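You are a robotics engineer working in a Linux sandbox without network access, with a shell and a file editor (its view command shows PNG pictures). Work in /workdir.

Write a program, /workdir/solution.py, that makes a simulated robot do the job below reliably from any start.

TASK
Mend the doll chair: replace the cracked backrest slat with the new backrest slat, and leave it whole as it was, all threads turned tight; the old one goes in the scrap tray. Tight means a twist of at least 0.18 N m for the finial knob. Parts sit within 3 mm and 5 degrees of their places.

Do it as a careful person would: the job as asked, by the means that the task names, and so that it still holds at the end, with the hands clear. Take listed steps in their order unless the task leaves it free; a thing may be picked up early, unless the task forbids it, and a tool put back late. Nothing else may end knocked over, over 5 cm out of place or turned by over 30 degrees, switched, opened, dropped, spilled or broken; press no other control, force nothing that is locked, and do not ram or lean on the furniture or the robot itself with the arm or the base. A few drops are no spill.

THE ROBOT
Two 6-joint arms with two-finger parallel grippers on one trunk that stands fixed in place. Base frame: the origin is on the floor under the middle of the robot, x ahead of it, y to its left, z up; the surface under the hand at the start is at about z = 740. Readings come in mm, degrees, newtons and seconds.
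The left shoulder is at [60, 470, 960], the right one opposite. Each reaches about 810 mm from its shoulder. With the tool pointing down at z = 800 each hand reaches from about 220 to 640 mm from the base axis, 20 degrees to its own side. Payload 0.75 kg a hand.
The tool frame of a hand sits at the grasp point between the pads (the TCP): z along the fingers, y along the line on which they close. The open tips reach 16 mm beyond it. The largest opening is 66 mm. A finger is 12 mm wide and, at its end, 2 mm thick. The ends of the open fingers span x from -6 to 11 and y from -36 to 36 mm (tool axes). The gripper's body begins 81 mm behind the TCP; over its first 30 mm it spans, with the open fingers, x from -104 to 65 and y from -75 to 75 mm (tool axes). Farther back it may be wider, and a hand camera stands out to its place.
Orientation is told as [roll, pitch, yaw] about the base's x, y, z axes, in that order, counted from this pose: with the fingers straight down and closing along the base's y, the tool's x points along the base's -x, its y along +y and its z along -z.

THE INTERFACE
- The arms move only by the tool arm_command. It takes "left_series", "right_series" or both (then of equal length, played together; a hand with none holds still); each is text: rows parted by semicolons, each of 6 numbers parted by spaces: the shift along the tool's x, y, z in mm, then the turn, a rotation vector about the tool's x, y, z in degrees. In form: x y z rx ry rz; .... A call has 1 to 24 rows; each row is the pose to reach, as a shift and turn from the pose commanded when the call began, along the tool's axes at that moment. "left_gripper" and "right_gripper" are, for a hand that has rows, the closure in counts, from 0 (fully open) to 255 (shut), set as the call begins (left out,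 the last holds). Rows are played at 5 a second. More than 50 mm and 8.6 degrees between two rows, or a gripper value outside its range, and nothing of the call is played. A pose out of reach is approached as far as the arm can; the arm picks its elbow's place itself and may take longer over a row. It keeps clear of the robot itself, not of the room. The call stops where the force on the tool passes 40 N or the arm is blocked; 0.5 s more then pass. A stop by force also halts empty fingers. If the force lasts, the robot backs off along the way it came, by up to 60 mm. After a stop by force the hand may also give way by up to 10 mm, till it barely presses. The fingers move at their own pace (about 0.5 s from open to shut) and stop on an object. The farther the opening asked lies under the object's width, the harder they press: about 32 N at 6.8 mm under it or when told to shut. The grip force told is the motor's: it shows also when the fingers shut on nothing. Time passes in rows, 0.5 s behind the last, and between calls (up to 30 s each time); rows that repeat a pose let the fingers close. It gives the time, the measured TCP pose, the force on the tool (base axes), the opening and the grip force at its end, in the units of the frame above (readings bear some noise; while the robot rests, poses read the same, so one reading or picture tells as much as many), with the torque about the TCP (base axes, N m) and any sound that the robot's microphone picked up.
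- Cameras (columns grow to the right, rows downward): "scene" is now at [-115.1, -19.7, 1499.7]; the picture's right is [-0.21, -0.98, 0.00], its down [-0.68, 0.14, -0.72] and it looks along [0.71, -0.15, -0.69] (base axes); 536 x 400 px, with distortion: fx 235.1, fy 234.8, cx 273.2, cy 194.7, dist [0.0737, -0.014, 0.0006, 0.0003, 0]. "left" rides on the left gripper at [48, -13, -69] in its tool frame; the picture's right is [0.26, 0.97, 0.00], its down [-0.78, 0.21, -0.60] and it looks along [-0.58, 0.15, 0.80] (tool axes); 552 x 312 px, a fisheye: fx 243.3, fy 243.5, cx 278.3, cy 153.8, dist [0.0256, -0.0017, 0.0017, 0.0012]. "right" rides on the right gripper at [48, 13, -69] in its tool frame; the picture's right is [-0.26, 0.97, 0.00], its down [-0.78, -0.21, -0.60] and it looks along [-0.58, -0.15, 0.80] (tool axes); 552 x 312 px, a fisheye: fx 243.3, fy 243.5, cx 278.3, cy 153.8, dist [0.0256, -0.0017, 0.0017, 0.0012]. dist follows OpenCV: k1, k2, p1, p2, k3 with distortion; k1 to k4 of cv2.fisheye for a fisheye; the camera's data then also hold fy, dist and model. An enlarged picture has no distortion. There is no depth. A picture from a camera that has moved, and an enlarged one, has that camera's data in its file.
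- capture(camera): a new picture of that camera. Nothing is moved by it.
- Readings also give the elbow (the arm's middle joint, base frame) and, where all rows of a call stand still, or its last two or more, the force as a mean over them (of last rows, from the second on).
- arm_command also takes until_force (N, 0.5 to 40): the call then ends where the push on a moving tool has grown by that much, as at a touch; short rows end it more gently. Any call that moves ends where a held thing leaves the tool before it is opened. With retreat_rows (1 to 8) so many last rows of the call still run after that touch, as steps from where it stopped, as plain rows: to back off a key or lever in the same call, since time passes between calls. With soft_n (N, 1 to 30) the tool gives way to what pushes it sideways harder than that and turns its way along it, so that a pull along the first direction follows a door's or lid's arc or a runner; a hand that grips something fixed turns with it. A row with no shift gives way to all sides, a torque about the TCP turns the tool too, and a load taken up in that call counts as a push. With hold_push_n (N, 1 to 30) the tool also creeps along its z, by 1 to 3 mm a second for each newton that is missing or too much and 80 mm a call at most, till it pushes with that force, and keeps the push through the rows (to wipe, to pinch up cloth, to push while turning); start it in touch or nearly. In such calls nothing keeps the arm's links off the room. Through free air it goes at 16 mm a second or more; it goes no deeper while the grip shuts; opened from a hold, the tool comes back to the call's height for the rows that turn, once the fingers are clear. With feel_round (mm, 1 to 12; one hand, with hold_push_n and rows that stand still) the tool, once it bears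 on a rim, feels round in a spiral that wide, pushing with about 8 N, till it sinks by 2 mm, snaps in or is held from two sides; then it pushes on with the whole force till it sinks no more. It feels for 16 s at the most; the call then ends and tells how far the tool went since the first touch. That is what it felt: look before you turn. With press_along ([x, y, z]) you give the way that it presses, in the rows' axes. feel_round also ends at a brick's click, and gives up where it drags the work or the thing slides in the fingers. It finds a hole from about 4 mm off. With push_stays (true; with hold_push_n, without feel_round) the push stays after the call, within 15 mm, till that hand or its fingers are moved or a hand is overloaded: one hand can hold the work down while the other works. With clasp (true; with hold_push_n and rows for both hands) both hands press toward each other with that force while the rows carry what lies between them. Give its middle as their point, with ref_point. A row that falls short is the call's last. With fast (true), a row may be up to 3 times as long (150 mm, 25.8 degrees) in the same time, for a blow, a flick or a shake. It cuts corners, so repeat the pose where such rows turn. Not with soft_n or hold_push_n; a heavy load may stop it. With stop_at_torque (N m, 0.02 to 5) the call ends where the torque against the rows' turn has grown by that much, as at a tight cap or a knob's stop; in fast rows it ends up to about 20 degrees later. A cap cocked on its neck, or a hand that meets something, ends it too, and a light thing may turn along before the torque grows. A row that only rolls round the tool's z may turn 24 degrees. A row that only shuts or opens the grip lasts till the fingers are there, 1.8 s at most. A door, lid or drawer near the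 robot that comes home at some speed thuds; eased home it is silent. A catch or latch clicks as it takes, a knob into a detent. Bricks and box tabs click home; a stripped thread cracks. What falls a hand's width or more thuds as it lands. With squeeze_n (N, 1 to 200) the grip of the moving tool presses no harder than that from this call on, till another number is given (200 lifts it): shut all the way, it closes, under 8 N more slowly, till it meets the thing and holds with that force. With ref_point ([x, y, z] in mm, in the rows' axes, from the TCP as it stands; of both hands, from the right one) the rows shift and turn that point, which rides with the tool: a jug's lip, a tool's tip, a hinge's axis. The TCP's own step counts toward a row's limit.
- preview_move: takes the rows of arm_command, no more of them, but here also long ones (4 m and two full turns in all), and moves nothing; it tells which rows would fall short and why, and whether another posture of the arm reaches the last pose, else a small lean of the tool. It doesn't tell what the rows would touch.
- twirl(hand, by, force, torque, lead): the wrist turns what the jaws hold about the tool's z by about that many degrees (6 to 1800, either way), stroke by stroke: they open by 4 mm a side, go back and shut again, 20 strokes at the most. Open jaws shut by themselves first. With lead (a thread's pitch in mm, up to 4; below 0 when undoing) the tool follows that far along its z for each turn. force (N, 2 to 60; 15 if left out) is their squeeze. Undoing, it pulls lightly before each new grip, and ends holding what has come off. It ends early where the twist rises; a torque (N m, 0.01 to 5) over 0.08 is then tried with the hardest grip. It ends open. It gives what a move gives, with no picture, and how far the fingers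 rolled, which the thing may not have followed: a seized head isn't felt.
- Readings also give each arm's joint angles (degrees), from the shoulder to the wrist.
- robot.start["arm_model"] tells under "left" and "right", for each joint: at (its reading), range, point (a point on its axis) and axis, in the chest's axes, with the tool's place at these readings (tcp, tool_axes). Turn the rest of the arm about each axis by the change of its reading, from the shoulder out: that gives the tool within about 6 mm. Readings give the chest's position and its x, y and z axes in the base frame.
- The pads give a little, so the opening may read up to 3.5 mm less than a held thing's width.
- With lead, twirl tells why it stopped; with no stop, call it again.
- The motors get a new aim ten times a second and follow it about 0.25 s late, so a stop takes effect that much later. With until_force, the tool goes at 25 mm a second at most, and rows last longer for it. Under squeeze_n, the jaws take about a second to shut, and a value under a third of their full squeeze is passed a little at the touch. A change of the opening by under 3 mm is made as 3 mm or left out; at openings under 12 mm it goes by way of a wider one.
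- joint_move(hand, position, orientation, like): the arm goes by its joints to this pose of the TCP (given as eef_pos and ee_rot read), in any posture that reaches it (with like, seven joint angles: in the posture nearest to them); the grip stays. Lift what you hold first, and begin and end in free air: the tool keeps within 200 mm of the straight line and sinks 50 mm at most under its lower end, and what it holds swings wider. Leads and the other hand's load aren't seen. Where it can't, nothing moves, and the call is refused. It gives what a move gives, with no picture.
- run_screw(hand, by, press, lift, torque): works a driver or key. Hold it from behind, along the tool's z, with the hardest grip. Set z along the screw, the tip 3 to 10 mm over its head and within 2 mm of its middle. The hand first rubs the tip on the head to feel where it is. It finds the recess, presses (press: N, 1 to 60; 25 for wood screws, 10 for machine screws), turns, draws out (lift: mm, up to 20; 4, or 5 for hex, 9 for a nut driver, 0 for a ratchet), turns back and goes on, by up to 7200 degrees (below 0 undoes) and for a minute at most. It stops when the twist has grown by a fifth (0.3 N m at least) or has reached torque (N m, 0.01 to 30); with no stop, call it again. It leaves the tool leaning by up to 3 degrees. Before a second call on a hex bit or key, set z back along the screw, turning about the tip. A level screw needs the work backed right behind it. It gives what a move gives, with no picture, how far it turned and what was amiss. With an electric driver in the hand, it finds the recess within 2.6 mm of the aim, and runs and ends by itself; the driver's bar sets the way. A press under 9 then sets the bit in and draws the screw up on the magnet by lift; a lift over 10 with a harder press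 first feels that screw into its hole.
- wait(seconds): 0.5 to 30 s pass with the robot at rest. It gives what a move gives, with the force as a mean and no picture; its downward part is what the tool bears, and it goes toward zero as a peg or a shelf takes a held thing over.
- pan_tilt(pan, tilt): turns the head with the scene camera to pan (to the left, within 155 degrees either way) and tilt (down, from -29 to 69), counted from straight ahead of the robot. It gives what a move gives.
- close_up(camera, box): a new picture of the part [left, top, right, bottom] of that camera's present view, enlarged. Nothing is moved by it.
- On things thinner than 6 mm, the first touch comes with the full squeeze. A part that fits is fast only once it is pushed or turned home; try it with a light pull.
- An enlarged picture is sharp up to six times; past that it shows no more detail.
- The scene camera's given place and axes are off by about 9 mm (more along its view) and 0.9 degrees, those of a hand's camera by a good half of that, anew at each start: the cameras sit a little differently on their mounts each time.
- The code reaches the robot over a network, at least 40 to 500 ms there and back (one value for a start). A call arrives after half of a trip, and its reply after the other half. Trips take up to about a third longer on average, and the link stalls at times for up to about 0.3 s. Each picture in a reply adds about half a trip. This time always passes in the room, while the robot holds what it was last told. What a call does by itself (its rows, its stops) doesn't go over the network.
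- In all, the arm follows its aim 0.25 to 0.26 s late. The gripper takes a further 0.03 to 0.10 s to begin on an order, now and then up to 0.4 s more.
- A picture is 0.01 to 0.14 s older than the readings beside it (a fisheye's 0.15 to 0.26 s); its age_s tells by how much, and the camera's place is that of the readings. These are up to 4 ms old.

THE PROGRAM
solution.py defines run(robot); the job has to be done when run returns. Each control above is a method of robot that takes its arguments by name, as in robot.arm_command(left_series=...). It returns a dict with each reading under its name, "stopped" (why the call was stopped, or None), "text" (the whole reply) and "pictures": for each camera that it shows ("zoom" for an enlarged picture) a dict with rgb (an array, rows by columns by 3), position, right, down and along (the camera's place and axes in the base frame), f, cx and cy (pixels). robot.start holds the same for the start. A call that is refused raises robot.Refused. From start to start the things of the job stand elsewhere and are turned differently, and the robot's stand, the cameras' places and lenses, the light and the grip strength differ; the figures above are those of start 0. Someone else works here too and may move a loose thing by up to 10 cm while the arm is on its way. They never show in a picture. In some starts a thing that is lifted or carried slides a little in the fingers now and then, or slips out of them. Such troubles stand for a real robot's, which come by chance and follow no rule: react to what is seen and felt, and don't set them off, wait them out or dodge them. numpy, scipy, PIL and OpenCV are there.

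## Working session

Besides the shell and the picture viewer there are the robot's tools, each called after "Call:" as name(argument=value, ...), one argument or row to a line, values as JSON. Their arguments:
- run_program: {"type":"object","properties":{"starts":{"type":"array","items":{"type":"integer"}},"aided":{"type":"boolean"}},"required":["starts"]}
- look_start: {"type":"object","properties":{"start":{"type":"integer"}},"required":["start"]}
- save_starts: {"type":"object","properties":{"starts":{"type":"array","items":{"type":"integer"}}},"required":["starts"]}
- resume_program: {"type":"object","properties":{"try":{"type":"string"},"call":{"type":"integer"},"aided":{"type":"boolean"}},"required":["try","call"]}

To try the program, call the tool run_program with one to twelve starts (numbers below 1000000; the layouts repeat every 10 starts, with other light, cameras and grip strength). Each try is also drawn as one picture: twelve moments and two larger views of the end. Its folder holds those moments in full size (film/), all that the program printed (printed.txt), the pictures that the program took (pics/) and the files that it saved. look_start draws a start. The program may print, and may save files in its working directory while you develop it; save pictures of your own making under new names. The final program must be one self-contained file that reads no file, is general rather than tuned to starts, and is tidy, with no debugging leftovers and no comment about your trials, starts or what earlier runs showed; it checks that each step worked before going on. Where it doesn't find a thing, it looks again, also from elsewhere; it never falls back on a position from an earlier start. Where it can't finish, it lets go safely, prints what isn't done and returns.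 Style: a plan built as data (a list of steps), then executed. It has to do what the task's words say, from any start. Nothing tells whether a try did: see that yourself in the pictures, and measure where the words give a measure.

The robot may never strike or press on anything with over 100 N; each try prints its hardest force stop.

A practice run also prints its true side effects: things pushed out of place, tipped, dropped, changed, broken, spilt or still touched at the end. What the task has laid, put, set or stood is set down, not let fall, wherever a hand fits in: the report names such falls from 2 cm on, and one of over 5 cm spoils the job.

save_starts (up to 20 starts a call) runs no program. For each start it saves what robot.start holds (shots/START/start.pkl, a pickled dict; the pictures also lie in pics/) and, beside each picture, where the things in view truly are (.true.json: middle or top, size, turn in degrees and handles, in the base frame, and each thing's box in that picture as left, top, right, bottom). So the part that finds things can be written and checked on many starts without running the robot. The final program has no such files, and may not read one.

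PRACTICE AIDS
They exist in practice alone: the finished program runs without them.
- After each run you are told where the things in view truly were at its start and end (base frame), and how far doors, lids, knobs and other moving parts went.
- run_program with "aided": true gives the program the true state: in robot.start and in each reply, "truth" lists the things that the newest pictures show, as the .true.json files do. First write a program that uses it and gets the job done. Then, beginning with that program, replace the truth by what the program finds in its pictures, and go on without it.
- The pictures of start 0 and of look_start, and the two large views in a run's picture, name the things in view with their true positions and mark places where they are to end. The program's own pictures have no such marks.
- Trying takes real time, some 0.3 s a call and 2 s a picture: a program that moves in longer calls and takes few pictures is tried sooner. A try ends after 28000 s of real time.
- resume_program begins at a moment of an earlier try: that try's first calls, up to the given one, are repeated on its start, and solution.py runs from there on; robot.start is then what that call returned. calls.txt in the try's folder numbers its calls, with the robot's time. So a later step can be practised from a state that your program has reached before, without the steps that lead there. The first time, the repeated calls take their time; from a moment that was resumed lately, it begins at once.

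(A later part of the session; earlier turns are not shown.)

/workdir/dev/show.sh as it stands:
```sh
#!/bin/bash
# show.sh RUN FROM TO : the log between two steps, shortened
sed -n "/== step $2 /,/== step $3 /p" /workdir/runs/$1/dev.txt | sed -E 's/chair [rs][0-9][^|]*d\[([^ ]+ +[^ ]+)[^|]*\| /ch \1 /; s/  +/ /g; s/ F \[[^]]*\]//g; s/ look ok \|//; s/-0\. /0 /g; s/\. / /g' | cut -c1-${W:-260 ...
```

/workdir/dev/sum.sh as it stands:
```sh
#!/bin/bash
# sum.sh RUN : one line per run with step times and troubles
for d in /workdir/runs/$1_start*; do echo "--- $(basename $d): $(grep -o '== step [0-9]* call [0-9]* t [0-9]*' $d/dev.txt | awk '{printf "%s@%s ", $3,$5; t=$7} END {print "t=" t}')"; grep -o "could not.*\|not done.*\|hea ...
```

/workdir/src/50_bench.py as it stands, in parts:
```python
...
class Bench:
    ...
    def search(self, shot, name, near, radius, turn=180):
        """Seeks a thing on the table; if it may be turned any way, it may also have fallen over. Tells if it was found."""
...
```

Call:
run_program(
  starts=[30,31,32,33,34,35,36,37,38,39,44,45],
  aided=false,
)

```text
start 30: the program ran to its end; ended at 924 s after 536 calls; force stops 0; side effects: none; picture: runs/034_start30/film.png
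truly, at the start (base frame, mm): doll chair middle [397.0, -81.0, 864.0], turned -111.0 degrees; backrest slat middle [297.0, -301.0, 763.0], turned -79.0 degrees; backrest slat middle [457.0, -104.0, 937.0], turned -111.0 degrees; crest rail middle [457.0, -104.0, 977.0], turned -111.0 degrees; finial knob middle [483.0, -33.0, 998.0], turned -111.0 degrees; finial knob middle [430.0, -174.0, 998.0], turned -111.0 degrees; cracked backrest slat middle [457.0, -104.0, 891.0], turned -111.0 degrees; doll scrap top [522.0, -321.0, 744.0], turned -97.0 degrees; long spacer middle [346.0, 444.0, 750.0], turned 1.0 degrees; long spacer middle [348.0, 373.0, 750.0], turned -180.0 degrees; short spacer middle [322.0, 302.0, 750.0], turned 0.0 degrees; scrap tray middle [522.0, -321.0, 755.0], turned -97.0 degrees; long spacer middle [482.0, 443.0, 750.0], turned 179.0 degrees
truly, at the end (base frame, mm): doll chair middle [399.0, -83.0, 864.0], turned -110.0 degrees; backrest slat middle [458.0, -106.0, 891.0], turned -110.0 degrees; backrest slat middle [458.0, -106.0, 937.0], turned -110.0 degrees; crest rail middle [458.0, -106.0, 977.0], turned -110.0 degrees; finial knob middle [485.0, -35.0, 998.0], turned -154.0 degrees; finial knob middle [432.0, -176.0, 998.0], turned 166.0 degrees; cracked backrest slat middle [521.0, -317.0, 767.0], turned 174.0 degrees; doll scrap top [522.0, -321.0, 744.0], turned -97.0 degrees; long spacer middle [348.0, 373.0, 750.0], turned -180.0 degrees; short spacer middle [322.0, 302.0, 750.0], turned 0.0 degrees; long spacer middle [346.0, 444.0, 750.0], turned 1.0 degrees; short spacer middle [414.0, 301.0, 750.0], turned 2.0 degrees; scrap tray middle [522.0, -321.0, 755.0], turned -97.0 degrees; long spacer middle [484.0, 372.0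, 750.0], turned -1.0 degrees; long spacer middle [482.0, 443.0, 750.0], turned 179.0 degrees; short spacer middle [506.0, 302.0, 750.0], turned -1.0 degrees
steps 20

start 31: the program ran to its end; ended at 1178 s after 531 calls; force stops 0; side effects: none; picture: runs/034_start31/film.png
truly, at the start (base frame, mm): doll chair middle [382.0, -89.0, 864.0], turned -58.0 degrees; backrest slat middle [338.0, -323.0, 763.0], turned -64.0 degrees; backrest slat middle [437.0, -56.0, 937.0], turned -58.0 degrees; crest rail middle [437.0, -56.0, 977.0], turned -58.0 degrees; finial knob middle [397.0, 8.0, 998.0], turned -58.0 degrees; finial knob middle [476.0, -120.0, 998.0], turned -58.0 degrees; cracked backrest slat middle [437.0, -56.0, 891.0], turned -58.0 degrees; doll scrap top [503.0, -326.0, 744.0], turned -82.0 degrees; long spacer middle [346.0, 444.0, 750.0], turned 1.0 degrees; long spacer middle [348.0, 373.0, 750.0], turned -180.0 degrees; short spacer middle [322.0, 302.0, 750.0], turned 0.0 degrees; long spacer middle [482.0, 443.0, 750.0], turned 179.0 degrees
truly, at the end (base frame, mm): doll chair middle [374.0, -100.0, 864.0], turned -59.0 degrees; backrest slat middle [428.0, -67.0, 891.0], turned -59.0 degrees; backrest slat middle [428.0, -66.0, 937.0], turned -59.0 degrees; crest rail middle [428.0, -67.0, 977.0], turned -59.0 degrees; finial knob middle [389.0, -2.0, 998.0], turned -99.0 degrees; finial knob middle [468.0, -130.0, 998.0], turned -143.0 degrees; cracked backrest slat middle [503.0, -326.0, 767.0], turned -172.0 degrees; doll scrap top [503.0, -326.0, 744.0], turned -82.0 degrees; short spacer middle [322.0, 302.0, 750.0], turned 0.0 degrees; long spacer middle [348.0, 373.0, 750.0], turned -180.0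 degrees; long spacer middle [346.0, 444.0, 750.0], turned 1.0 degrees; short spacer middle [414.0, 301.0, 750.0], turned 2.0 degrees; scrap tray middle [503.0, -326.0, 755.0], turned -82.0 degrees; long spacer middle [484.0, 372.0, 750.0], turned -1.0 degrees; long spacer middle [482.0, 443.0, 750.0], turned 179.0 degrees; short spacer middle [506.0, 302.0, 750.0], turned -1.0 degrees
steps 20

start 32: the program ran to its end; ended at 1150 s after 546 calls; force stops 0; side effects: none; picture: runs/034_start32/film.png
truly, at the start (base frame, mm): doll chair middle [387.0, -103.0, 864.0], turned -80.0 degrees; backrest slat middle [318.0, -327.0, 763.0], turned -103.0 degrees; backrest slat middle [450.0, -92.0, 937.0], turned -80.0 degrees; crest rail middle [450.0, -92.0, 977.0], turned -80.0 degrees; finial knob middle [437.0, -18.0, 998.0], turned -80.0 degrees; finial knob middle [463.0, -166.0, 998.0], turned -80.0 degrees; cracked backrest slat middle [450.0, -92.0, 891.0], turned -80.0 degrees; doll scrap top [478.0, -355.0, 744.0], turned -55.0 degrees
truly, at the end (base frame, mm): doll chair middle [393.0, -103.0, 864.0], turned -79.0 degrees; backrest slat middle [456.0, -93.0, 891.0], turned -79.0 degrees; backrest slat middle [456.0, -92.0, 937.0], turned -79.0 degrees; crest rail middle [455.0, -93.0, 977.0], turned -79.0 degrees; finial knob middle [442.0, -18.0, 998.0], turned -168.0 degrees; finial knob middle [469.0, -166.0, 998.0], turned -166.0 degrees; cracked backrest slat middle [478.0, -357.0, 767.0], turned -145.0 degrees; doll scrap top [478.0, -355.0, 744.0], turned -55.0 degrees; short spacer middle [322.0, 302.0, 750.0], turned 0.0 degrees; long spacer middle [348.0, 373.0, 750.0], turned -180.0 degrees; scrap tray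 middle [478.0, -355.0, 755.0], turned -55.0 degrees; long spacer middle [346.0, 444.0, 750.0], turned 1.0 degrees; short spacer middle [414.0, 301.0, 750.0], turned 2.0 degrees; long spacer middle [484.0, 372.0, 750.0], turned -1.0 degrees; long spacer middle [482.0, 443.0, 750.0], turned 179.0 degrees; short spacer middle [506.0, 302.0, 750.0], turned -1.0 degrees
steps 20

start 33: the program ran to its end; ended at 965 s after 548 calls; force stops 0; side effects: none; picture: runs/034_start33/film.png
truly, at the start (base frame, mm): doll chair middle [361.0, -61.0, 864.0], turned -87.0 degrees; backrest slat middle [361.0, -267.0, 763.0], turned -55.0 degrees; backrest slat middle [425.0, -58.0, 937.0], turned -87.0 degrees; crest rail middle [425.0, -58.0, 977.0], turned -87.0 degrees; finial knob middle [421.0, 17.0, 998.0], turned -87.0 degrees; finial knob middle [429.0, -133.0, 998.0], turned -87.0 degrees; cracked backrest slat middle [425.0, -58.0, 891.0], turned -87.0 degrees; doll scrap top [537.0, -359.0, 744.0], turned -124.0 degrees
truly, at the end (base frame, mm): doll chair middle [361.0, -59.0, 864.0], turned -87.0 degrees; backrest slat middle [425.0, -56.0, 891.0], turned 93.0 degrees; backrest slat middle [425.0, -56.0, 937.0], turned -87.0 degrees; crest rail middle [426.0, -56.0, 977.0], turned -87.0 degrees; finial knob middle [422.0, 19.0, 998.0], turned -175.0 degrees; finial knob middle [429.0, -131.0, 998.0], turned -174.0 degrees; cracked backrest slat middle [541.0, -358.0, 767.0], turned -33.0 degrees; doll scrap top [537.0, -359.0, 744.0], turned -124.0 degrees; long spacer middle [348.0, 373.0, 750.0], turned -180.0 degrees; short spacer middle [322.0, 302.0, 750.0], turned 0.0 degrees; long spacer middle [346.0, 444.0,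 750.0], turned 1.0 degrees; short spacer middle [414.0, 301.0, 750.0], turned 2.0 degrees; scrap tray middle [537.0, -359.0, 755.0], turned -124.0 degrees; long spacer middle [484.0, 372.0, 750.0], turned -1.0 degrees; long spacer middle [482.0, 443.0, 750.0], turned 179.0 degrees; short spacer middle [506.0, 302.0, 750.0], turned -1.0 degrees
steps 20

start 34: the program ran to its end; ended at 1018 s after 556 calls; force stops 0; side effects: none; picture: runs/034_start34/film.png
truly, at the start (base frame, mm): doll chair middle [387.0, -49.0, 864.0], turned -115.0 degrees; backrest slat middle [341.0, -322.0, 763.0], turned -59.0 degrees; backrest slat middle [445.0, -76.0, 937.0], turned -115.0 degrees; crest rail middle [445.0, -76.0, 977.0], turned -115.0 degrees; finial knob middle [477.0, -8.0, 998.0], turned -115.0 degrees; finial knob middle [413.0, -144.0, 998.0], turned -115.0 degrees; cracked backrest slat middle [445.0, -76.0, 891.0], turned -115.0 degrees; doll scrap top [508.0, -354.0, 744.0], turned -99.0 degrees; long spacer middle [346.0, 444.0, 750.0], turned 1.0 degrees; long spacer middle [482.0, 443.0, 750.0], turned 179.0 degrees; long spacer middle [348.0, 373.0, 750.0], turned -180.0 degrees; long spacer middle [484.0, 372.0, 750.0], turned -1.0 degrees; short spacer middle [414.0, 301.0, 750.0], turned 2.0 degrees; short spacer middle [322.0, 302.0, 750.0], turned 0.0 degrees; seat slat middle [382.0, 666.0, 750.0], turned -90.0 degrees; short spacer middle [594.0, 443.0, 750.0], turned 0.0 degrees
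truly, at the end (base frame, mm): doll chair middle [392.0, -54.0, 864.0], turned -115.0 degrees; backrest slat middle [450.0, -81.0, 891.0], turned -115.0 degrees; backrest slat middle [449.0, -81.0, 937.0], turned -115.0 degrees; crest rail middle [449.0, -81.0, 977.0], turned -115.0 degrees; finial knob middle [481.0, -12.0, 998.0], turned 113.0 degrees; finial knob middle [418.0, -149.0, 998.0], turned 158.0 degrees; cracked backrest slat middle [512.0, -352.0, 767.0], turned -9.0 degrees; doll scrap top [508.0, -353.0, 744.0], turned -99.0 degrees; short spacer middle [322.0, 302.0, 750.0], turned 0.0 degrees; long spacer middle [348.0, 373.0, 750.0], turned -180.0 degrees; long spacer middle [346.0, 444.0, 750.0], turned 1.0 degrees; short spacer middle [414.0, 301.0, 750.0], turned 2.0 degrees; scrap tray middle [508.0, -353.0, 755.0], turned -99.0 degrees; long spacer middle [484.0, 372.0, 750.0], turned -1.0 degrees; long spacer middle [482.0, 443.0, 750.0], turned 179.0 degrees; short spacer middle [506.0, 302.0, 750.0], turned -1.0 degrees
steps 20

start 35: the program ran to its end; ended at 988 s after 550 calls; force stops 0; side effects: none; picture: runs/034_start35/film.png
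truly, at the start (base frame, mm): doll chair middle [420.0, -95.0, 864.0], turned -89.0 degrees; backrest slat middle [308.0, -325.0, 763.0], turned -85.0 degrees; backrest slat middle [484.0, -94.0, 937.0], turned -89.0 degrees; crest rail middle [484.0, -94.0, 977.0], turned -89.0 degrees; finial knob middle [482.0, -19.0, 998.0], turned -89.0 degrees; finial knob middle [485.0, -169.0, 998.0], turned -89.0 degrees; cracked backrest slat middle [484.0, -94.0, 891.0], turned -89.0 degrees; doll scrap top [530.0, -344.0, 744.0], turned -107.0 degrees
truly, at the end (base frame, mm): doll chair middle [422.0, -96.0, 864.0], turned -89.0 degrees; backrest slat middle [486.0, -95.0, 891.0], turned -89.0 degrees; backrest slat middle [486.0, -95.0, 937.0], turned -89.0 degrees; crest rail middle [486.0, -95.0, 977.0], turned -89.0 degrees; finial knob middle [485.0, -20.0, 998.0], turned -177.0 degrees; finial knob middle [488.0, -170.0, 998.0], turned -175.0 degrees; cracked backrest slat middle [529.0, -343.0, 767.0], turned -17.0 degrees; doll scrap top [530.0, -344.0, 744.0], turned -107.0 degrees; long spacer middle [348.0, 373.0, 750.0], turned -180.0 degrees; short spacer middle [322.0, 302.0, 750.0], turned 0.0 degrees; long spacer middle [346.0, 444.0, 750.0], turned 1.0 degrees; short spacer middle [414.0, 301.0, 750.0], turned 2.0 degrees; scrap tray middle [530.0, -344.0, 755.0], turned -107.0 degrees; long spacer middle [484.0, 372.0, 750.0], turned -1.0 degrees; long spacer middle [482.0, 443.0, 750.0], turned 179.0 degrees; short spacer middle [506.0, 302.0, 750.0], turned -1.0 degrees
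steps 20

start 36: the program ran to its end; ended at 953 s after 534 calls; force stops 0; side effects: none; picture: runs/034_start36/film.png
truly, at the start (base frame, mm): doll chair middle [360.0, -76.0, 864.0], turned -98.0 degrees; backrest slat middle [296.0, -308.0, 763.0], turned -70.0 degrees; backrest slat middle [423.0, -85.0, 937.0], turned -98.0 degrees; crest rail middle [423.0, -85.0, 977.0], turned -98.0 degrees; finial knob middle [434.0, -11.0, 998.0], turned -98.0 degrees; finial knob middle [413.0, -159.0, 998.0], turned -98.0 degrees; cracked backrest slat middle [423.0, -85.0, 891.0], turned -98.0 degrees; doll scrap top [481.0, -325.0, 744.0], turned -71.0 degrees; long spacer middle [346.0, 444.0, 750.0], turned 1.0 degrees; long spacer middle [348.0, 373.0, 750.0], turned -180.0 degrees; short spacer middle [322.0, 302.0, 750.0], turned 0.0 degrees; long spacer middle [482.0, 443.0, 750.0], turned 179.0 degrees
truly, at the end (base frame, mm): doll chair middle [361.0, -76.0, 864.0], turned -98.0 degrees; backrest slat middle [424.0, -86.0, 891.0], turned -98.0 degrees; backrest slat middle [424.0, -86.0, 937.0], turned -98.0 degrees; crest rail middle [424.0, -86.0, 977.0], turned -98.0 degrees; finial knob middle [435.0, -11.0, 998.0], turned -142.0 degrees; finial knob middle [414.0, -159.0, 998.0], turned 176.0 degrees; cracked backrest slat middle [479.0, -325.0, 767.0], turned -161.0 degrees; doll scrap top [481.0, -325.0, 744.0], turned -71.0 degrees; long spacer middle [348.0, 373.0, 750.0], turned -180.0 degrees; short spacer middle [322.0, 302.0, 750.0], turned 0.0 degrees; long spacer middle [346.0, 444.0, 750.0], turned 1.0 degrees; short spacer middle [414.0, 301.0, 750.0], turned 2.0 degrees; scrap tray middle [481.0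, -325.0, 755.0], turned -71.0 degrees; long spacer middle [484.0, 372.0, 750.0], turned -1.0 degrees; long spacer middle [482.0, 443.0, 750.0], turned 179.0 degrees; short spacer middle [506.0, 302.0, 750.0], turned -1.0 degrees
steps 20

start 37: the program ran to its end; ended at 1147 s after 555 calls; force stops 0; side effects: none; picture: runs/034_start37/film.png
truly, at the start (base frame, mm): doll chair middle [394.0, -81.0, 864.0], turned -67.0 degrees; backrest slat middle [332.0, -313.0, 763.0], turned -88.0 degrees; backrest slat middle [453.0, -56.0, 937.0], turned -67.0 degrees; crest rail middle [453.0, -56.0, 977.0], turned -67.0 degrees; finial knob middle [423.0, 13.0, 998.0], turned -67.0 degrees; finial knob middle [482.0, -124.0, 998.0], turned -67.0 degrees; cracked backrest slat middle [453.0, -56.0, 891.0], turned -67.0 degrees; doll scrap top [481.0, -308.0, 744.0], turned -79.0 degrees; long spacer middle [346.0, 444.0, 750.0], turned 1.0 degrees; long spacer middle [482.0, 443.0, 750.0], turned 179.0 degrees; long spacer middle [348.0, 373.0, 750.0], turned -180.0 degrees; long spacer middle [484.0, 372.0, 750.0], turned -1.0 degrees; short spacer middle [414.0, 301.0, 750.0], turned 2.0 degrees; short spacer middle [322.0, 302.0, 750.0], turned 0.0 degrees; seat slat middle [382.0, 666.0, 750.0], turned -90.0 degrees; short spacer middle [594.0, 443.0, 750.0], turned 0.0 degrees
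truly, at the end (base frame, mm): doll chair middle [383.0, -82.0, 864.0], turned -66.0 degrees; backrest slat middle [442.0, -57.0, 891.0], turned 114.0 degrees; backrest slat middle [442.0, -57.0, 937.0], turned -66.0 degrees; crest rail middle [443.0, -57.0, 977.0], turned -66.0 degrees; finial knob middle [412.0, 12.0, 998.0], turned -109.0 degrees; finial knob middle [472.0, -125.0, 998.0], turned -154.0 degrees; cracked backrest slat middle [481.0, -306.0, 767.0], turned -169.0 degrees; doll scrap top [481.0, -308.0, 744.0], turned -79.0 degrees; long spacer middle [348.0, 373.0, 750.0], turned -180.0 degrees; short spacer middle [322.0, 302.0, 750.0], turned 0.0 degrees; long spacer middle [346.0, 444.0, 750.0], turned 1.0 degrees; scrap tray middle [481.0, -308.0, 755.0], turned -79.0 degrees; short spacer middle [414.0, 301.0, 750.0], turned 2.0 degrees; long spacer middle [484.0, 372.0, 750.0], turned -1.0 degrees; long spacer middle [482.0, 443.0, 750.0], turned 179.0 degrees; short spacer middle [506.0, 302.0, 750.0], turned -1.0 degrees
steps 20

start 38: the program ran to its end; ended at 1125 s after 526 calls; force stops 0; side effects: none; picture: runs/034_start38/film.png
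truly, at the start (base frame, mm): doll chair middle [412.0, -93.0, 864.0], turned -107.0 degrees; backrest slat middle [309.0, -315.0, 763.0], turned -96.0 degrees; backrest slat middle [474.0, -112.0, 937.0], turned -107.0 degrees; crest rail middle [474.0, -112.0, 977.0], turned -107.0 degrees; finial knob middle [495.0, -40.0, 998.0], turned -107.0 degrees; finial knob middle [452.0, -183.0, 998.0], turned -107.0 degrees; cracked backrest slat middle [474.0, -112.0, 891.0], turned -107.0 degrees; doll scrap top [477.0, -303.0, 744.0], turned -98.0 degrees; long spacer middle [346.0, 444.0, 750.0], turned 1.0 degrees; long spacer middle [348.0, 373.0, 750.0], turned -180.0 degrees; short spacer middle [322.0, 302.0, 750.0], turned 0.0 degrees; long spacer middle [482.0, 443.0, 750.0], turned 179.0 degrees
truly, at the end (base frame, mm): doll chair middle [415.0, -91.0, 864.0], turned -107.0 degrees; backrest slat middle [476.0, -110.0, 891.0], turned -107.0 degrees; backrest slat middle [476.0, -110.0, 937.0], turned -107.0 degrees; crest rail middle [476.0, -110.0, 977.0], turned -107.0 degrees; finial knob middle [498.0, -38.0, 998.0], turned -150.0 degrees; finial knob middle [455.0, -181.0, 998.0], turned 168.0 degrees; cracked backrest slat middle [480.0, -299.0, 767.0], turned -7.0 degrees; doll scrap top [477.0, -303.0, 744.0], turned -98.0 degrees; long spacer middle [348.0, 373.0, 750.0], turned -180.0 degrees; short spacer middle [322.0, 302.0, 750.0], turned 0.0 degrees; long spacer middle [346.0, 444.0, 750.0], turned 1.0 degrees; short spacer middle [414.0, 301.0, 750.0], turned 2.0 degrees; scrap tray middle [477.0, -303.0, 755.0], turned -98.0 degrees; long spacer middle [484.0, 372.0, 750.0], turned -1.0 degrees; long spacer middle [482.0, 443.0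, 750.0], turned 179.0 degrees; short spacer middle [506.0, 302.0, 750.0], turned -1.0 degrees
steps 20

start 39: the program ran to its end; ended at 152 s after 87 calls; force stops 0; side effects: none; picture: runs/034_start39/film.png
truly, at the start (base frame, mm): doll chair middle [365.0, -66.0, 864.0], turned -80.0 degrees; backrest slat middle [305.0, -254.0, 763.0], turned -104.0 degrees; backrest slat middle [428.0, -56.0, 937.0], turned -80.0 degrees; crest rail middle [428.0, -56.0, 977.0], turned -80.0 degrees; finial knob middle [415.0, 18.0, 998.0], turned -80.0 degrees; finial knob middle [440.0, -130.0, 998.0], turned -80.0 degrees; cracked backrest slat middle [428.0, -56.0, 891.0], turned -80.0 degrees; doll scrap top [486.0, -326.0, 744.0], turned -95.0 degrees; long spacer middle [346.0, 444.0, 750.0], turned 1.0 degrees; long spacer middle [348.0, 373.0, 750.0], turned -180.0 degrees; short spacer middle [322.0, 302.0, 750.0], turned 0.0 degrees; long spacer middle [482.0, 443.0, 750.0], turned 179.0 degrees; scrap tray middle [486.0, -326.0, 755.0], turned -95.0 degrees
truly, at the end (base frame, mm): doll chair middle [419.0, -99.0, 864.0], turned 163.0 degrees; backrest slat middle [305.0, -254.0, 763.0], turned -104.0 degrees; backrest slat middle [400.0, -160.0, 937.0], turned 163.0 degrees; crest rail middle [400.0, -161.0, 977.0], turned 163.0 degrees; finial knob middle [472.0, -182.0, 998.0], turned 163.0 degrees; finial knob middle [328.0, -139.0, 998.0], turned 163.0 degrees; cracked backrest slat middle [400.0, -160.0, 891.0], turned 163.0 degrees; doll scrap top [486.0, -326.0, 744.0], turned -95.0 degrees; long spacer middle [348.0, 373.0, 750.0], turned -180.0 degrees; short spacer middle [322.0, 302.0, 750.0], turned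 0.0 degrees; scrap tray middle [486.0, -326.0, 755.0], turned -95.0 degrees; long spacer middle [346.0, 444.0, 750.0], turned 1.0 degrees; short spacer middle [414.0, 301.0, 750.0], turned 2.0 degrees; long spacer middle [484.0, 372.0, 750.0], turned -1.0 degrees; long spacer middle [482.0, 443.0, 750.0], turned 179.0 degrees; short spacer middle [506.0, 302.0, 750.0], turned -1.0 degrees
steps 4

start 44: the program ran to its end; ended at 1118 s after 525 calls; force stops 0; side effects: none; picture: runs/034_start44/film.png
truly, at the start (base frame, mm): doll chair middle [387.0, -49.0, 864.0], turned -115.0 degrees; backrest slat middle [341.0, -322.0, 763.0], turned -59.0 degrees; backrest slat middle [445.0, -76.0, 937.0], turned -115.0 degrees; crest rail middle [445.0, -76.0, 977.0], turned -115.0 degrees; finial knob middle [477.0, -8.0, 998.0], turned -115.0 degrees; finial knob middle [413.0, -144.0, 998.0], turned -115.0 degrees; cracked backrest slat middle [445.0, -76.0, 891.0], turned -115.0 degrees; doll scrap top [508.0, -353.0, 744.0], turned -99.0 degrees; long spacer middle [346.0, 444.0, 750.0], turned 1.0 degrees; long spacer middle [348.0, 373.0, 750.0], turned -180.0 degrees; short spacer middle [322.0, 302.0, 750.0], turned 0.0 degrees; long spacer middle [482.0, 443.0, 750.0], turned 179.0 degrees
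truly, at the end (base frame, mm): doll chair middle [389.0, -52.0, 864.0], turned -115.0 degrees; backrest slat middle [447.0, -78.0, 891.0], turned -115.0 degrees; backrest slat middle [447.0, -78.0, 937.0], turned -115.0 degrees; crest rail middle [446.0, -79.0, 977.0], turned -115.0 degrees; finial knob middle [478.0, -11.0, 998.0], turned -160.0 degrees; finial knob middle [415.0, -147.0, 998.0], turned 158.0 degrees; cracked backrest slat middle [509.0, -350.0, 767.0], turned -9.0 degrees; doll scrap top [508.0, -353.0, 744.0], turned -99.0 degrees; short spacer middle [322.0, 302.0, 750.0], turned 0.0 degrees; long spacer middle [348.0, 373.0, 750.0], turned -180.0 degrees; long spacer middle [346.0, 444.0, 750.0], turned 1.0 degrees; scrap tray middle [508.0, -353.0, 755.0], turned -99.0 degrees; short spacer middle [414.0, 301.0, 750.0], turned 2.0 degrees; long spacer middle [484.0, 372.0, 750.0], turned -1.0 degrees; long spacer middle [482.0, 443.0, 750.0], turned 179.0 degrees; short spacer middle [506.0, 302.0, 750.0], turned -1.0 degrees
steps 20

start 45: the program ran to its end; ended at 1142 s after 587 calls; force stops 0; side effects: none; picture: runs/034_start45/film.png
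truly, at the start (base frame, mm): doll chair middle [420.0, -95.0, 864.0], turned -89.0 degrees; backrest slat middle [308.0, -325.0, 763.0], turned -85.0 degrees; backrest slat middle [484.0, -94.0, 937.0], turned -89.0 degrees; crest rail middle [484.0, -94.0, 977.0], turned -89.0 degrees; finial knob middle [482.0, -19.0, 998.0], turned -89.0 degrees; finial knob middle [485.0, -169.0, 998.0], turned -89.0 degrees; cracked backrest slat middle [484.0, -94.0, 891.0], turned -89.0 degrees; doll scrap top [530.0, -343.0, 744.0], turned -107.0 degrees; long spacer middle [346.0, 444.0, 750.0], turned 1.0 degrees; long spacer middle [348.0, 373.0, 750.0], turned -180.0 degrees; short spacer middle [322.0, 302.0, 750.0], turned 0.0 degrees; long spacer middle [482.0, 443.0, 750.0], turned 179.0 degrees
truly, at the end (base frame, mm): doll chair middle [422.0, -96.0, 864.0], turned -89.0 degrees; backrest slat middle [486.0, -95.0, 891.0], turned -89.0 degrees; backrest slat middle [486.0, -95.0, 937.0], turned -89.0 degrees; crest rail middle [486.0, -95.0, 977.0], turned -89.0 degrees; finial knob middle [485.0, -19.0, 998.0], turned -179.0 degrees; finial knob middle [488.0, -169.0, 998.0], turned -175.0 degrees; cracked backrest slat middle [529.0, -340.0, 767.0], turned -17.0 degrees; doll scrap top [530.0, -343.0, 744.0], turned -107.0 degrees; long spacer middle [348.0, 373.0, 750.0], turned -180.0 degrees; short spacer middle [322.0, 302.0, 750.0], turned 0.0 degrees; long spacer middle [346.0, 444.0, 750.0], turned 1.0 degrees; short spacer middle [414.0, 301.0, 750.0], turned 2.0 degrees; scrap tray middle [530.0, -343.0, 755.0], turned -107.0 degrees; long spacer middle [484.0, 372.0, 750.0], turned -1.0 degrees; long spacer middle [482.0, 443.0, 750.0], turned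 179.0 degrees; short spacer middle [506.0, 302.0, 750.0], turned -1.0 degrees
steps 20
```

```bash
cd /workdir; dev/sum.sh 034 | sed -E 's/ [0-9]+@[0-9]+//g'; W=240 dev/show.sh 034_start39 3 5
```

```text
--- 034_start30: t=924
--- 034_start31: t=1178
--- 034_start32: t=1150
could not put the rail back: the rail is not where it should be
--- 034_start33: t=965
--- 034_start34: t=1018
STOP stopped in row 10 (right hand): the held thing left the tool; the com
heard: thud 
could not put the left knob back: the right arm was stopped: stopped in row 10 (right hand): the held thing left the tool; the commanded pos
--- 034_start35: t=988
could not put the right knob back: the right knob is not seated
--- 034_start36: t=953
--- 034_start37: t=1147
--- 034_start38: t=1125
--- 034_start39: t=73
could not unscrew the left knob: the left camera does not recognise the chair
could not see how things stand: the left camera does not recognise the chair
could not unscrew the left knob: the left camera does not recognise the chair
could not see how things stand: the left camera does not recognise the chair
could not unscrew the left knob: the left camera does not recognise the chair
could not see how things stand: the left camera does not recognise the chair
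could not unscrew the left knob: the left camera does not recognise the chair
could not see how things stand: the left camera does not recognise the chair
not done: unscrew the left knob
not done: lay the left knob aside
not done: unscrew the right knob
not done: lay the right knob aside
not done: lay the rail aside
not done: lay the sound slat aside
not done: put the cracked slat in the scrap tray
not done: fit the new slat
not done: put the sound slat back
not done: put the rail back
not done: put the right knob back
not done: tighten the right knob
not done: put the left knob back
not done: tighten the left knob
not done: put the chair back where it stood
not done: clear the hands
--- 034_start44: t=1118
--- 034_start45: t=1142
STOP stopped in row 9 (right hand): the held thing left the tool; the comm
heard: thud 
could not fit the new slat: the right arm was stopped: stopped in row 9 (right hand): the held thing left the tool; the commanded pose is no
== step 3 call 26 t 41 real 75 done: find the cracked slat, the new slat and the scrap tray
 v004 c30 t48 ch 0.1 0.5 rail r158/160,s86/92 d[0.1 -0.7 0.6 0.7 0 0 ] rel[0.1 -0.7 221.6 0.7 0 0 ]
 settle 2 [ 0.3 0.3 -0.8 -0.2 0.2 -0.2]; sink [-0.4 0.5 0.1 -0.1 0.1 0.2]
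 v005 c42 t73 ch 9.4 5.3 rail r117/155,s22/35 d[-0.4 -0.7 -21.5 0.8 1.3 -0.2] rel[-0.3 -1.2 200.1 1.5 1.3 -0.2]

== step 4 call 42 t 73 real 146 done: turn the chair toward both hands
 sight left None
could not unscrew the left knob: the left camera does not recognise the chair
 sight left None
could not see how things stand: the left camera does not recognise the chair
 sight left None
could not unscrew the left knob: the left camera does not recognise the chair
 sight left None
could not see how things stand: the left camera does not recognise the chair
 sight left None
could not unscrew the left knob: the left camera does not recognise the chair
 sight left None
could not see how things stand: the left camera does not recognise the chair
 sight left None
could not unscrew the left knob: the left camera does not recognise the chair
 sight left None
could not see how things stand: the left camera does not recognise the chair
not done: unscrew the left knob
not done: lay the left knob aside
not done: unscrew the right knob
not done: lay the right knob aside
not done: lay the rail aside
not done: lay the sound slat aside
not done: put the cracked slat in the scrap tray
not done: fit the new slat
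not done: put the sound slat back
not done: put the rail back
not done: put the right knob back
not done: tighten the right knob
not done: put the left knob back
not done: tighten the left knob
not done: put the chair back where it stood
not done: clear the hands
```

```bash
cd /workdir; W=200 dev/show.sh 034_start32 13 14 | head -14; W=200 dev/show.sh 034_start35 14 16; W=200 dev/show.sh 034_start34 16 17;  W=200 dev/show.sh 034_start45 11 12
```

```text
== step 13 call 293 t 631 real 1039 done: put the sound slat back
 v056 c295 t637 search15 ok | rail r80/80 d[3.3 -0.5 -1 0 -0.3 -0.2]
 v057 c298 t642 look FAIL | rail r0/189 d[0 0.5 0 0 0 3.4]
 v058 c299 t642 search25 FAIL | rail r11/81 d[37.5 -43.3 -0.1 0 0 -4.9]
could not put the rail back: the rail is not where it should be
 sight left 0.71
 v059 c310 t670 search15 ok | rail r82/82 d[38.1 -39 -0.9 0.1 -0.1 4.2]
 v060 c313 t675 rail r182/182 d[0.2 1.1 -0.6 0.1 -0.5 0 ]
 settle 2 [ 1.2 0.5 0 -0.2 -0.2 0.1]; sink [ 0.5 1.5 -1.5 0 0.2 0.1]
 v061 c324 t698 ch 3 1 rail r164/172,s31/31,l154/162 d[-1 0 -0.2 0 0.3 -0.1] rel[1.7 -5.1 267.8 1.1 1.3 0.4]
 settle 6 [ 1.2 0.7 1.2 0.3 -0.3 0.1]; sink [ 0.1 0.4 -0.1 0.1 0.1 0.2]
 v062 c334 t717 ch -0.9 -0.2 rail r164/171,s26/28,l157/164 d[-0.2 0 -0.1 0.1 -0.2 0 ] rel[0.7 -0.3 251.7 0.1 -0.1 0.4]
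 sink [-0.3 0.6 -0.3 0.1 0.1 0.2]
 v063 c338 t721 ch 0.1 -0.2 rail r168/175,s25/28,l155/162 d[0.2 0 0.2 0 0 0 ] rel[0.9 -0.4 239.2 0.1 0 0.4]
== step 14 call 332 t 614 real 1007 done: put the rail back
 v062 c334 t618 search15 ok | right knob r31/36 d[1.1 -1.5 -0.6 -0.2 0.1 0.2]
 v063 c337 t622 look FAIL | right knob r0/74 d[0 0 0 0 0 0.]
 v064 c338 t622 search25 ok | right knob r35/37 d[-51.4 38.4 1.1 -0.3 0 0 ]
 settle 3 [ 0.2 0.7 0.3 -0.2 -0.1 0.1]; sink [ 0.1 2.4 0.9 0.2 0 -0.3]
 v065 c349 t643 ch -0.4 -0.7 right knob r51/55,s18/21,l14/21 d[0.2 -0.1 0.4 -0.1 -0.4 -0.8] rel[76.8 -0.9 277.1 -0.1 -0.6 -0.2]
 settle 4 [-0.2 -0.1 0.9 0 0.1 -0.1]; sink [-0.7 0 0.1 0.1 0.1 -0.1]
 v066 c357 t655 ch 0.4 0.3 right knob r50/57,s15/17,l29/30 d[-0.1 0.1 -0.5 -0.1 -0.3 -0.5] rel[75.6 0.4 252.6 -0.1 -0.4 -0.6]
 sink [-0.3 0.7 2.9 0.1 0.1 -0.1]
 v067 c361 t657 ch 0 -0.4 right knob r50/55,s15/17,l25/29 d[0.1 0 0 0 -0.4 0.3] rel[75.3 0.1 247.1 -0.1 -0.8 -0.1]
 r90:T0.02,o24.8 v068 c364 t664 right knob r63/70 d[1.8 -0.1 0.2 -0.3 -0.3 4.1] ecc[1.7 -0.1 7.1]
 r315:T0.07,o24.8 v069 c370 t672 ch 3 6.4 right knob r50/55,s21/23,l38/45 d[-4.3 1.2 0.2 -0.3 -0.1 8.2] rel[76.1 4.3 246.1 -0.3 0.2 -80.5]
could not put the right knob back: the right knob is not seated
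 sight left 0.92
 v070 c382 t695 ch 2.4 -0.3 right knob r55/62,s28/28,l35/46 d[4 -1.4 -0.2 0.9 -0.4 -0.2] rel[75.4 0.1 245.9 0.2 -0.7 -80.6]
 v071 c385 t695 ch 0.4 0.5 right knob r53/59,s29/29,l34/46 d[0 0 0 0.1 -0.1 0 ] rel[75.4 0.1 245.8 0.2 -0.8 -80.6]

== step 15 call 385 t 695 real 1118 done: put the right knob back
 v072 c391 t706 ch -1 0.6 right knob r58/64,s27/27 d[0.1 0.3 0.8 -0.3 0.4 0 ] rel[75.7 0.1 246.6 0.2 -0.3 -80.7]
 settle 2 [ 0.3 0.1 0.9 0.1 -0.1 -0.3]; sink [-1.3 -0.8 0.3 -0.1 0.1 -0.2]
 v073 c397 t718 right knob r64/70 d[2 -0.1 0.5 -0.5 -0.2 2.5] ecc[2 -0.1 6.5]
 r315:T0.04,o24.8 v074 c400 t727 right knob r64/70 d[1 0.1 0.6 -0.4 -0.3 3.9] ecc[0.9 -0.2 7 ]
 r315:T0.05,o24.8 v075 c403 t735 right knob r63/71 d[0.7 -0.6 0.5 -0.4 -0.3 4.8] ecc[0.7 0.5 7.7]
 r315:T0.07,o24.8 v076 c406 t744 right knob r65/71 d[0.7 0 0.7 -0.4 -0.3 5.8] ecc[0.6 -0.1 8 ]
 r315:T0.08,o24.8 v077 c409 t752 right knob r65/71 d[0.8 -0.2 0.7 -0.4 -0.4 6.1] ecc[0.7 0.1 8.6]
 r315:T0.12,o24.8 v078 c412 t761 right knob r67/71 d[0.2 0 0.6 -0.4 -0.3 5.7] ecc[0.1 -0.1 9.5]
 r90:T0.07,o24.8 v079 c415 t766 right knob r65/71 d[0.5 0.3 0.7 -0.4 -0.3 4.7] ecc[0.5 -0.5 9.6]
 r3:T0.09 r3:T0.07 r15:T0.07 r15:T0.05 r15:T0.07 r15:T0.09 r15:T0.08 r15:T0.09 r15:T0.25 r3:T0.29 r3:T0.3 r3:T0.31 r2:T0.34 r2:T0.32 sight left 0.9
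 v080 c437 t788 ch 1.2 1.9 right knob r38/45,s20/21,l28/36 d[0.1 -0.1 0.2 0.1 -0.6 2.3] rel[75.1 0.2 241.2 0.7 -0.3 114.9]

== step 16 call 437 t 788 real 1328 done: tighten the right knob
== step 16 call 420 t 763 real 1320 done: tighten the right knob
 v078 c422 t768 search15 ok | left knob r29/36 d[-0.2 0.6 0 0 0 0.1]
 v079 c425 t772 left knob r67/78 d[0.6 -0.4 0.2 0.1 -0.2 -0.2]
 settle 3 [ 0.9 0.2 0.3 0.1 -0.3 -0.2]; sink [ 1.1 1.4 0.7 0 -0.2 -0.1]
 [call 432 t 789.4 STOP stopped in row 10 (right hand): the held thing left the tool; the commanded pose is now the measured one heard: thud | stopped in row 10 (right hand): the held thing left the t
could not put the left knob back: the right arm was stopped: stopped in row 10 (right hand): the held thing left the tool; the commanded pose is now the measured one
 sight left 0.93
 v080 c444 t807 look FAIL | ch 2.8 2.1 left knob r7/77,s4/31,l7/45 d[0.5 -0.2 2.3 -0.3 0.3 13.7] rel[-74.5 -0.2 243.3 -0.3 0.3 13.7]
 search15 False no guesses
 v081 c446 t813 search140L ok | left knob r33/35 d[-74.4 34.6 1.1 0 -0.1 -20.8]
 v082 c449 t818 lookL ok | left knob r63/74 d[1 -0.8 0.5 -0.1 0.1 0.1]
 settle 2 [-0.8 -0.7 -0.5 -0.2 0 -0.2]; sink [-0.1 -0.3 1.6 -0.2 0.2 -0.3]
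 sight right 0.98
 v083 c461 t842 lookL ok | ch -0.1 -0.5 left knob r50/64,s19/22,l25/32 d[0 -0.1 -3.6 0 -1.9 -0.1] rel[-78 -5.5 270.5 -0.9 0.6 -0.2]
 settle 2 [-0.2 0.1 -0.3 -0.2 0.1 0.2]; sink [-0.6 0 -0.2 -0.2 0 0.2]
 v084 c467 t850 lookL ok | ch 0 0.2 left knob r42/63,s17/23,l37/39 d[-0.1 0 0 0 0.5 0.1] rel[-74.2 0.1 252.6 0.7 0.1 0.3]
 sink [-0.1 0.3 2.7 0.2 -0.4 0.2]
 v085 c471 t853 lookL ok | ch -0.2 -0.5 left knob r52/64,s20/23,l31/38 d[0.3 -0.1 0.3 0 -0.7 -0.2] rel[-74.8 0 247.5 -0.4 0.1 0.2]
 v086 c479 t868 ch 3.3 2 left knob r66/79,s28/30,l34/44 d[-0.2 0.2 -0.1 0 -0.2 0.6] rel[-75.2 0.2 246.9 0 -0.2 0.6]

== step 17 call 479 t 868 real 1460 done: put the left knob back
== step 11 call 224 t 466 real 836 done: put the cracked slat in the scrap tray
 v044 c226 t471 search15 ok | new slat r78/80 d[0.3 0.1 1.1 0 0.2 -0.1]
 v045 c229 t476 new slat r166/180 d[-0.6 1.4 -0.5 0.1 -0.2 0 ]
 settle 1 [-1.2 2.1 0.9 0.5 0.1 -0.3]; sink [-1.2 2.7 1.5 0.6 -0.1 -0.3]
 [call 234 t 488.4 STOP stopped in row 9 (right hand): the held thing left the tool; the commanded pose is now the measured one heard: thud | stopped in row 9 (right hand): the held thing left the too
could not fit the new slat: the right arm was stopped: stopped in row 9 (right hand): the held thing left the tool; the commanded pose is now the measured one
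 sight left 0.84
 v046 c246 t510 look FAIL | ch 1.6 0 new slat r37/89,s1/29,l7/60 d[0.5 1.9 -3 1.2 0.8 -0.1] rel[0.5 1.9 125 1.2 0.8 -0.1]
 v047 c248 t517 search15 ok | new slat r78/79 d[2 5.6 1.1 0.1 0.2 -7.3]
 v048 c251 t522 new slat r172/182 d[-1.1 1.5 -0.5 0 -0.1 0 ]
 settle 1 [ 1.8 0.4 1.1 0.3 0.1 -0.2]; sink [-1.3 2.1 1.9 0.1 0.1 -0.2]
 v049 c261 t540 ch -0.3 -0.1 new slat r88/98,s48/60,l47/73 d[1 0.4 -1 0.3 -0.1 -0.1] rel[0.8 0 274.4 0.6 -0.6 0.2]
 settle 4 [-0.3 0.5 1 0.1 -0.1 0 ]; sink [-0.5 2.2 2.8 0.5 0.2 -0.2]
 v050 c269 t555 ch 0.7 -0.7 new slat r99/103,s50/55,l107/141 d[-0.3 -0.1 -0.5 -0.1 0.1 0 ] rel[0.7 -1.7 226.2 -0.3 -0.3 -0.2]
 settle 4 [-0.3 -0.1 -0.9 -0.1 0.1 0 ]; sink [-0.3 0.4 -0.7 -0.2 0.3 -0.2]
 v051 c278 t572 ch 0.2 0.6 new slat r98/102,s44/57,l100/139 d[0.2 0 0.4 -0.1 0 0 ] rel[0.8 -0.1 224.2 0.2 -0.4 -0.2]
 sink [-0.7 0.1 -0.6 -0.2 0.2 -0.2]
 v052 c282 t576 ch -0.3 0.2 new slat r87/90,s36/49,l92/128 d[-0.1 0 0.4 0 0.1 0 ] rel[1.1 0.1 212.1 0.2 -0.2 -0.1]
 sink [-0.6 -0.1 2.2 0.1 0 -0.3]
 v053 c288 t587 ch 0.6 0 new slat r89/95,s22/29,l67/68 d[0.2 0.1 0 0.2 0.3 0.1] rel[0.2 0.1 128 0.2 0.3 0.1]

== step 12 call 288 t 587 real 981 done: fit the new slat
```

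```bash
cd /workdir; cat > dev/stats.py <<'E'
import re,glob,collections,sys,pickle,numpy as np
np.set_printoptions(precision=2,suppress=True,linewidth=170)
D=collections.defaultdict(list)
for f in sorted(sum((glob.glob(f'/workdir/runs/{r}_start*/dev.txt') for r in sys.argv[1:]),[])):
    run=f.split('/')[-2]; txt=open(f).read()
    for l in txt.split('\n'):
        m=re.search(r'sight (\w+) (\S+)',l)
        if m: D['sight '+m.group(1)].append((0 if m.group(2)=='None' else float(m.group(2)),run))
        m=re.search(r'v(\d+) c\d+ t\d+ (\S+) (ok) \| (.*)',l)
        if not m: continue
        for p in m.group(4).split(' | '):
            name=re.match(r'([a-z ]+?) [rsl]\d',p)
            if not name: continue
            t=np.array(re.findall(r'[rsl](\d+)/(\d+)',p),float).sum(0); cams=''.join(re.findall(r'([rsl])\d+/\d+',p))
            D[f'{m.group(2)} {name.group(1).split()[-1]} {cams}'].append((round(t[0]/t[1],2),run+':'+m.group(1)))
    tw=re.findall(r'r[\d.]+:T(\S+) r[\d.]+:T(\S+) +sight',txt)
    try:
        L=pickle.load(open(f.replace('dev.txt','log.pkl'),'rb'))
        F=max((np.linalg.norm(r['right_ft_force']),n) for n,_,_,r in L if 'right_ft_force' in r); G=max((np.linalg.norm(r['left_ft_force']),n) for n,_,_,r in L if 'left_ft_force' in r)
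    except Exception: F=G=(0,0)
    print(run,'twists',[f'{a}/{b}' for a,b in tw],'settles',len(re.findall('settle',txt)),'Fmax R %.0f@%d L %.0f@%d'%(*F,*G))
for k,v in sorted(D.items()):
    v.sort(); print(k,len(v),'med',v[len(v)//2][0],' '.join(f'{a}@{b[4:].replace("start","")}' for a,b in v[:3]))
E
python3 dev/stats.py 034
```

```text
034_start30 twists ['0.3/0.36', '0.36/0.36'] settles 25 Fmax R 11@529 L 27@57
034_start31 twists ['0.33/0.33', '0.32/0.33'] settles 24 Fmax R 12@524 L 27@365
034_start32 twists ['0.35/0.39', '0.37/0.38'] settles 24 Fmax R 14@35 L 27@475
034_start33 twists ['0.31/0.38', '0.34/0.37'] settles 27 Fmax R 10@465 L 28@391
034_start34 twists ['0.34/0.37', '0.33/0.4'] settles 25 Fmax R 12@90 L 26@46
034_start35 twists ['0.34/0.32', '0.33/0.38'] settles 24 Fmax R 12@542 L 27@66
034_start36 twists ['0.32/0.39', '0.36/0.4'] settles 26 Fmax R 16@91 L 26@78
034_start37 twists ['0.32/0.4', '0.34/0.37'] settles 26 Fmax R 12@548 L 26@382
034_start38 twists ['0.32/0.35', '0.31/0.38'] settles 25 Fmax R 20@91 L 26@69
034_start39 twists [] settles 1 Fmax R 20@38 L 4@69
034_start44 twists ['0.34/0.41', '0.32/0.39'] settles 24 Fmax R 13@222 L 26@56
034_start45 twists ['0.34/0.37', '0.28/0.38'] settles 28 Fmax R 15@221 L 26@61
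look chair rs 113 med 0.95 0.8@45:091 0.81@30:004 0.82@35:088
look chair rsl 318 med 0.92 0.53@35:069 0.83@32:083 0.83@32:084
look knob r 413 med 0.92 0.78@31:091 0.79@30:092 0.79@30:093
look knob rs 89 med 0.85 0.76@32:016 0.77@35:006 0.77@37:015
look knob rsl 114 med 0.86 0.72@36:079 0.72@45:090 0.75@45:088
look rail r 22 med 1.0 0.99@30:034 1.0@30:057 1.0@31:034
look rail rs 57 med 0.94 0.73@39:005 0.83@31:005 0.85@35:005
look rail rsl 69 med 0.95 0.76@30:058 0.8@35:058 0.81@36:059
look slat r 45 med 0.95 0.85@37:043 0.86@38:043 0.88@44:043
look slat rs 22 med 0.93 0.63@45:042 0.64@33:043 0.64@35:042
look slat rsl 135 med 0.85 0.66@32:040 0.7@45:040 0.72@35:040
lookL chair rsl 3 med 0.89 0.88@34:085 0.89@34:083 0.89@34:084
lookL knob r 1 med 0.85 0.85@34:082
lookL knob rsl 3 med 0.8 0.77@34:084 0.8@34:083 0.82@34:085
search140L knob r 1 med 0.94 0.94@34:081
search15 knob r 22 med 0.84 0.73@38:078 0.76@30:078 0.79@37:062
search15 rail r 12 med 1.0 0.94@35:056 1.0@30:056 1.0@31:056
search15 slat r 23 med 0.99 0.97@31:050 0.97@35:044 0.97@36:050
search15 tray r 11 med 0.91 0.8@37:041 0.81@36:041 0.85@31:041
search25 knob r 1 med 0.95 0.95@35:064
search380 chair s 12 med 0.96 0.39@34:001 0.41@31:001 0.7@44:001
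search380 slat s 12 med 1.0 0.97@31:003 0.97@33:003 0.97@34:003
search380 tray s 12 med 0.8 0.75@34:002 0.76@44:002 0.77@32:002
sight left 56 med 0.88 0@39 0@39 0@39
sight right 73 med 0.91 0.79@33 0.8@38 0.81@35
```

```bash
cd /workdir; python3 - <<'E'
import re,glob,numpy as np
for f in sorted(glob.glob('runs/034_start*/dev.txt')+glob.glob('runs/028_start*/dev.txt')):
    t=open(f).read()
    for a,b in ((15,16),(17,18)):
        m=re.search(rf'== step {a} (.*?)== step {b} ',t,re.S)
        if not m: continue
        s=re.findall(r' r([\d.]+):T([-\d.]+)',m.group(1))
        big=[float(x) for d,x in s if float(d)>20]; small=[(int(d),float(x)) for d,x in s if float(d)<=20]
        print(f[5:16],'run %.2f'%np.median(big),' '.join(f'{d}:{x*100:.0f}' for d,x in small))
    m=re.search(r'== step 4 (.*?)== step 5 ',t,re.S)
E
```

```text
028_start26 run 0.06 3:3 3:6 15:6 15:6 15:7 15:9 15:6 15:14 3:16 3:18 3:18 3:24 3:23 3:30 2:32 2:34 2:34
028_start26 run 0.06 3:7 3:9 15:7 15:5 15:4 15:4 15:10 15:18 3:20 3:23 3:23 3:27 3:26 3:38 2:40
028_start27 run 0.08 3:11 3:10 15:7 15:7 15:9 15:10 15:7 15:15 15:28 3:26 3:32 2:31 3:33 2:39
028_start27 run 0.05 3:9 3:9 15:12 15:10 15:8 15:5 15:6 15:22 3:26 3:24 3:25 3:32 2:30 3:37 2:42
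034_start30 run 0.06 3:5 3:4 15:10 15:5 15:6 15:7 15:7 15:15 3:20 3:23 3:29 3:29 3:30 2:36
034_start30 run 0.05 3:6 3:5 15:5 15:7 15:10 15:9 15:9 15:14 3:18 3:18 3:21 3:28 3:30 3:29 3:36 2:36
034_start31 run 0.05 3:8 3:5 15:9 15:7 15:9 15:12 15:10 15:18 3:14 3:21 3:21 3:24 3:25 3:33 2:33
034_start31 run 0.04 3:7 3:7 15:5 15:6 15:2 15:5 15:1 15:18 3:21 3:20 3:28 3:25 3:32 2:33
034_start32 run 0.08 3:3 3:9 15:8 15:8 15:6 15:4 15:9 15:14 15:27 3:29 3:35 2:39
034_start32 run 0.08 3:4 3:12 15:6 15:9 15:8 15:7 15:11 15:18 3:23 3:22 3:26 3:33 2:31 2:30 3:37 2:38
034_start33 run 0.06 3:5 3:9 15:3 15:5 15:6 15:7 15:9 15:16 3:21 3:22 3:26 3:30 3:31 3:38
034_start33 run 0.07 3:7 3:6 15:6 15:4 15:6 15:8 15:9 15:13 15:33 2:34 2:37
034_start34 run 0.06 3:4 3:8 15:9 15:7 15:5 15:6 15:4 15:14 3:16 3:15 3:20 3:22 3:24 3:28 3:32 2:31 2:34 2:37
034_start34 run 0.07 3:6 3:7 15:5 15:6 15:7 15:9 15:7 15:14 3:21 3:20 3:24 3:28 3:28 3:33 2:40
034_start35 run 0.07 3:9 3:7 15:7 15:5 15:7 15:9 15:8 15:9 15:25 3:29 3:30 3:31 2:34 2:32
034_start35 run 0.08 3:7 3:8 15:7 15:8 15:4 15:7 15:7 15:17 3:18 3:20 3:20 3:25 3:29 2:32 2:33 2:38
034_start36 run 0.07 3:8 3:4 15:6 15:6 15:7 15:5 15:4 15:10 15:23 3:22 3:28 3:32 2:39
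034_start36 run 0.07 3:10 3:11 15:7 15:5 15:7 15:7 15:8 15:16 15:27 3:31 3:36 2:40
034_start37 run 0.07 3:4 3:8 15:11 15:6 15:8 15:9 15:6 15:17 3:26 3:24 3:29 3:33 2:30 3:34 2:32 2:40
034_start37 run 0.07 3:7 3:7 15:6 15:7 15:12 15:6 15:6 15:18 3:18 3:18 3:26 3:30 3:31 3:34 2:37
034_start38 run 0.07 3:10 3:6 15:5 15:10 15:10 15:9 15:8 15:9 15:18 3:25 3:25 3:30 2:32 2:35
034_start38 run 0.08 3:9 3:8 15:7 15:6 15:5 15:7 15:8 15:17 3:20 3:22 3:19 3:24 3:26 3:31 2:31 2:38
034_start44 run 0.07 3:7 3:5 15:7 15:9 15:8 15:7 15:6 15:17 3:14 3:25 3:25 3:29 3:29 3:34 2:41
034_start44 run 0.05 3:5 3:6 15:7 15:8 15:5 15:7 15:7 15:10 15:32 2:30 3:32 2:39
034_start45 run 0.07 3:9 3:12 15:7 15:9 15:9 15:12 15:3 15:20 3:21 3:24 3:24 3:27 3:31 2:31 2:34 2:37
034_start45 run 0.07 3:9 3:9 15:10 15:11 15:6 15:4 15:6 15:17 3:23 3:19 3:27 3:28 3:27 3:32 2:28 3:38
```

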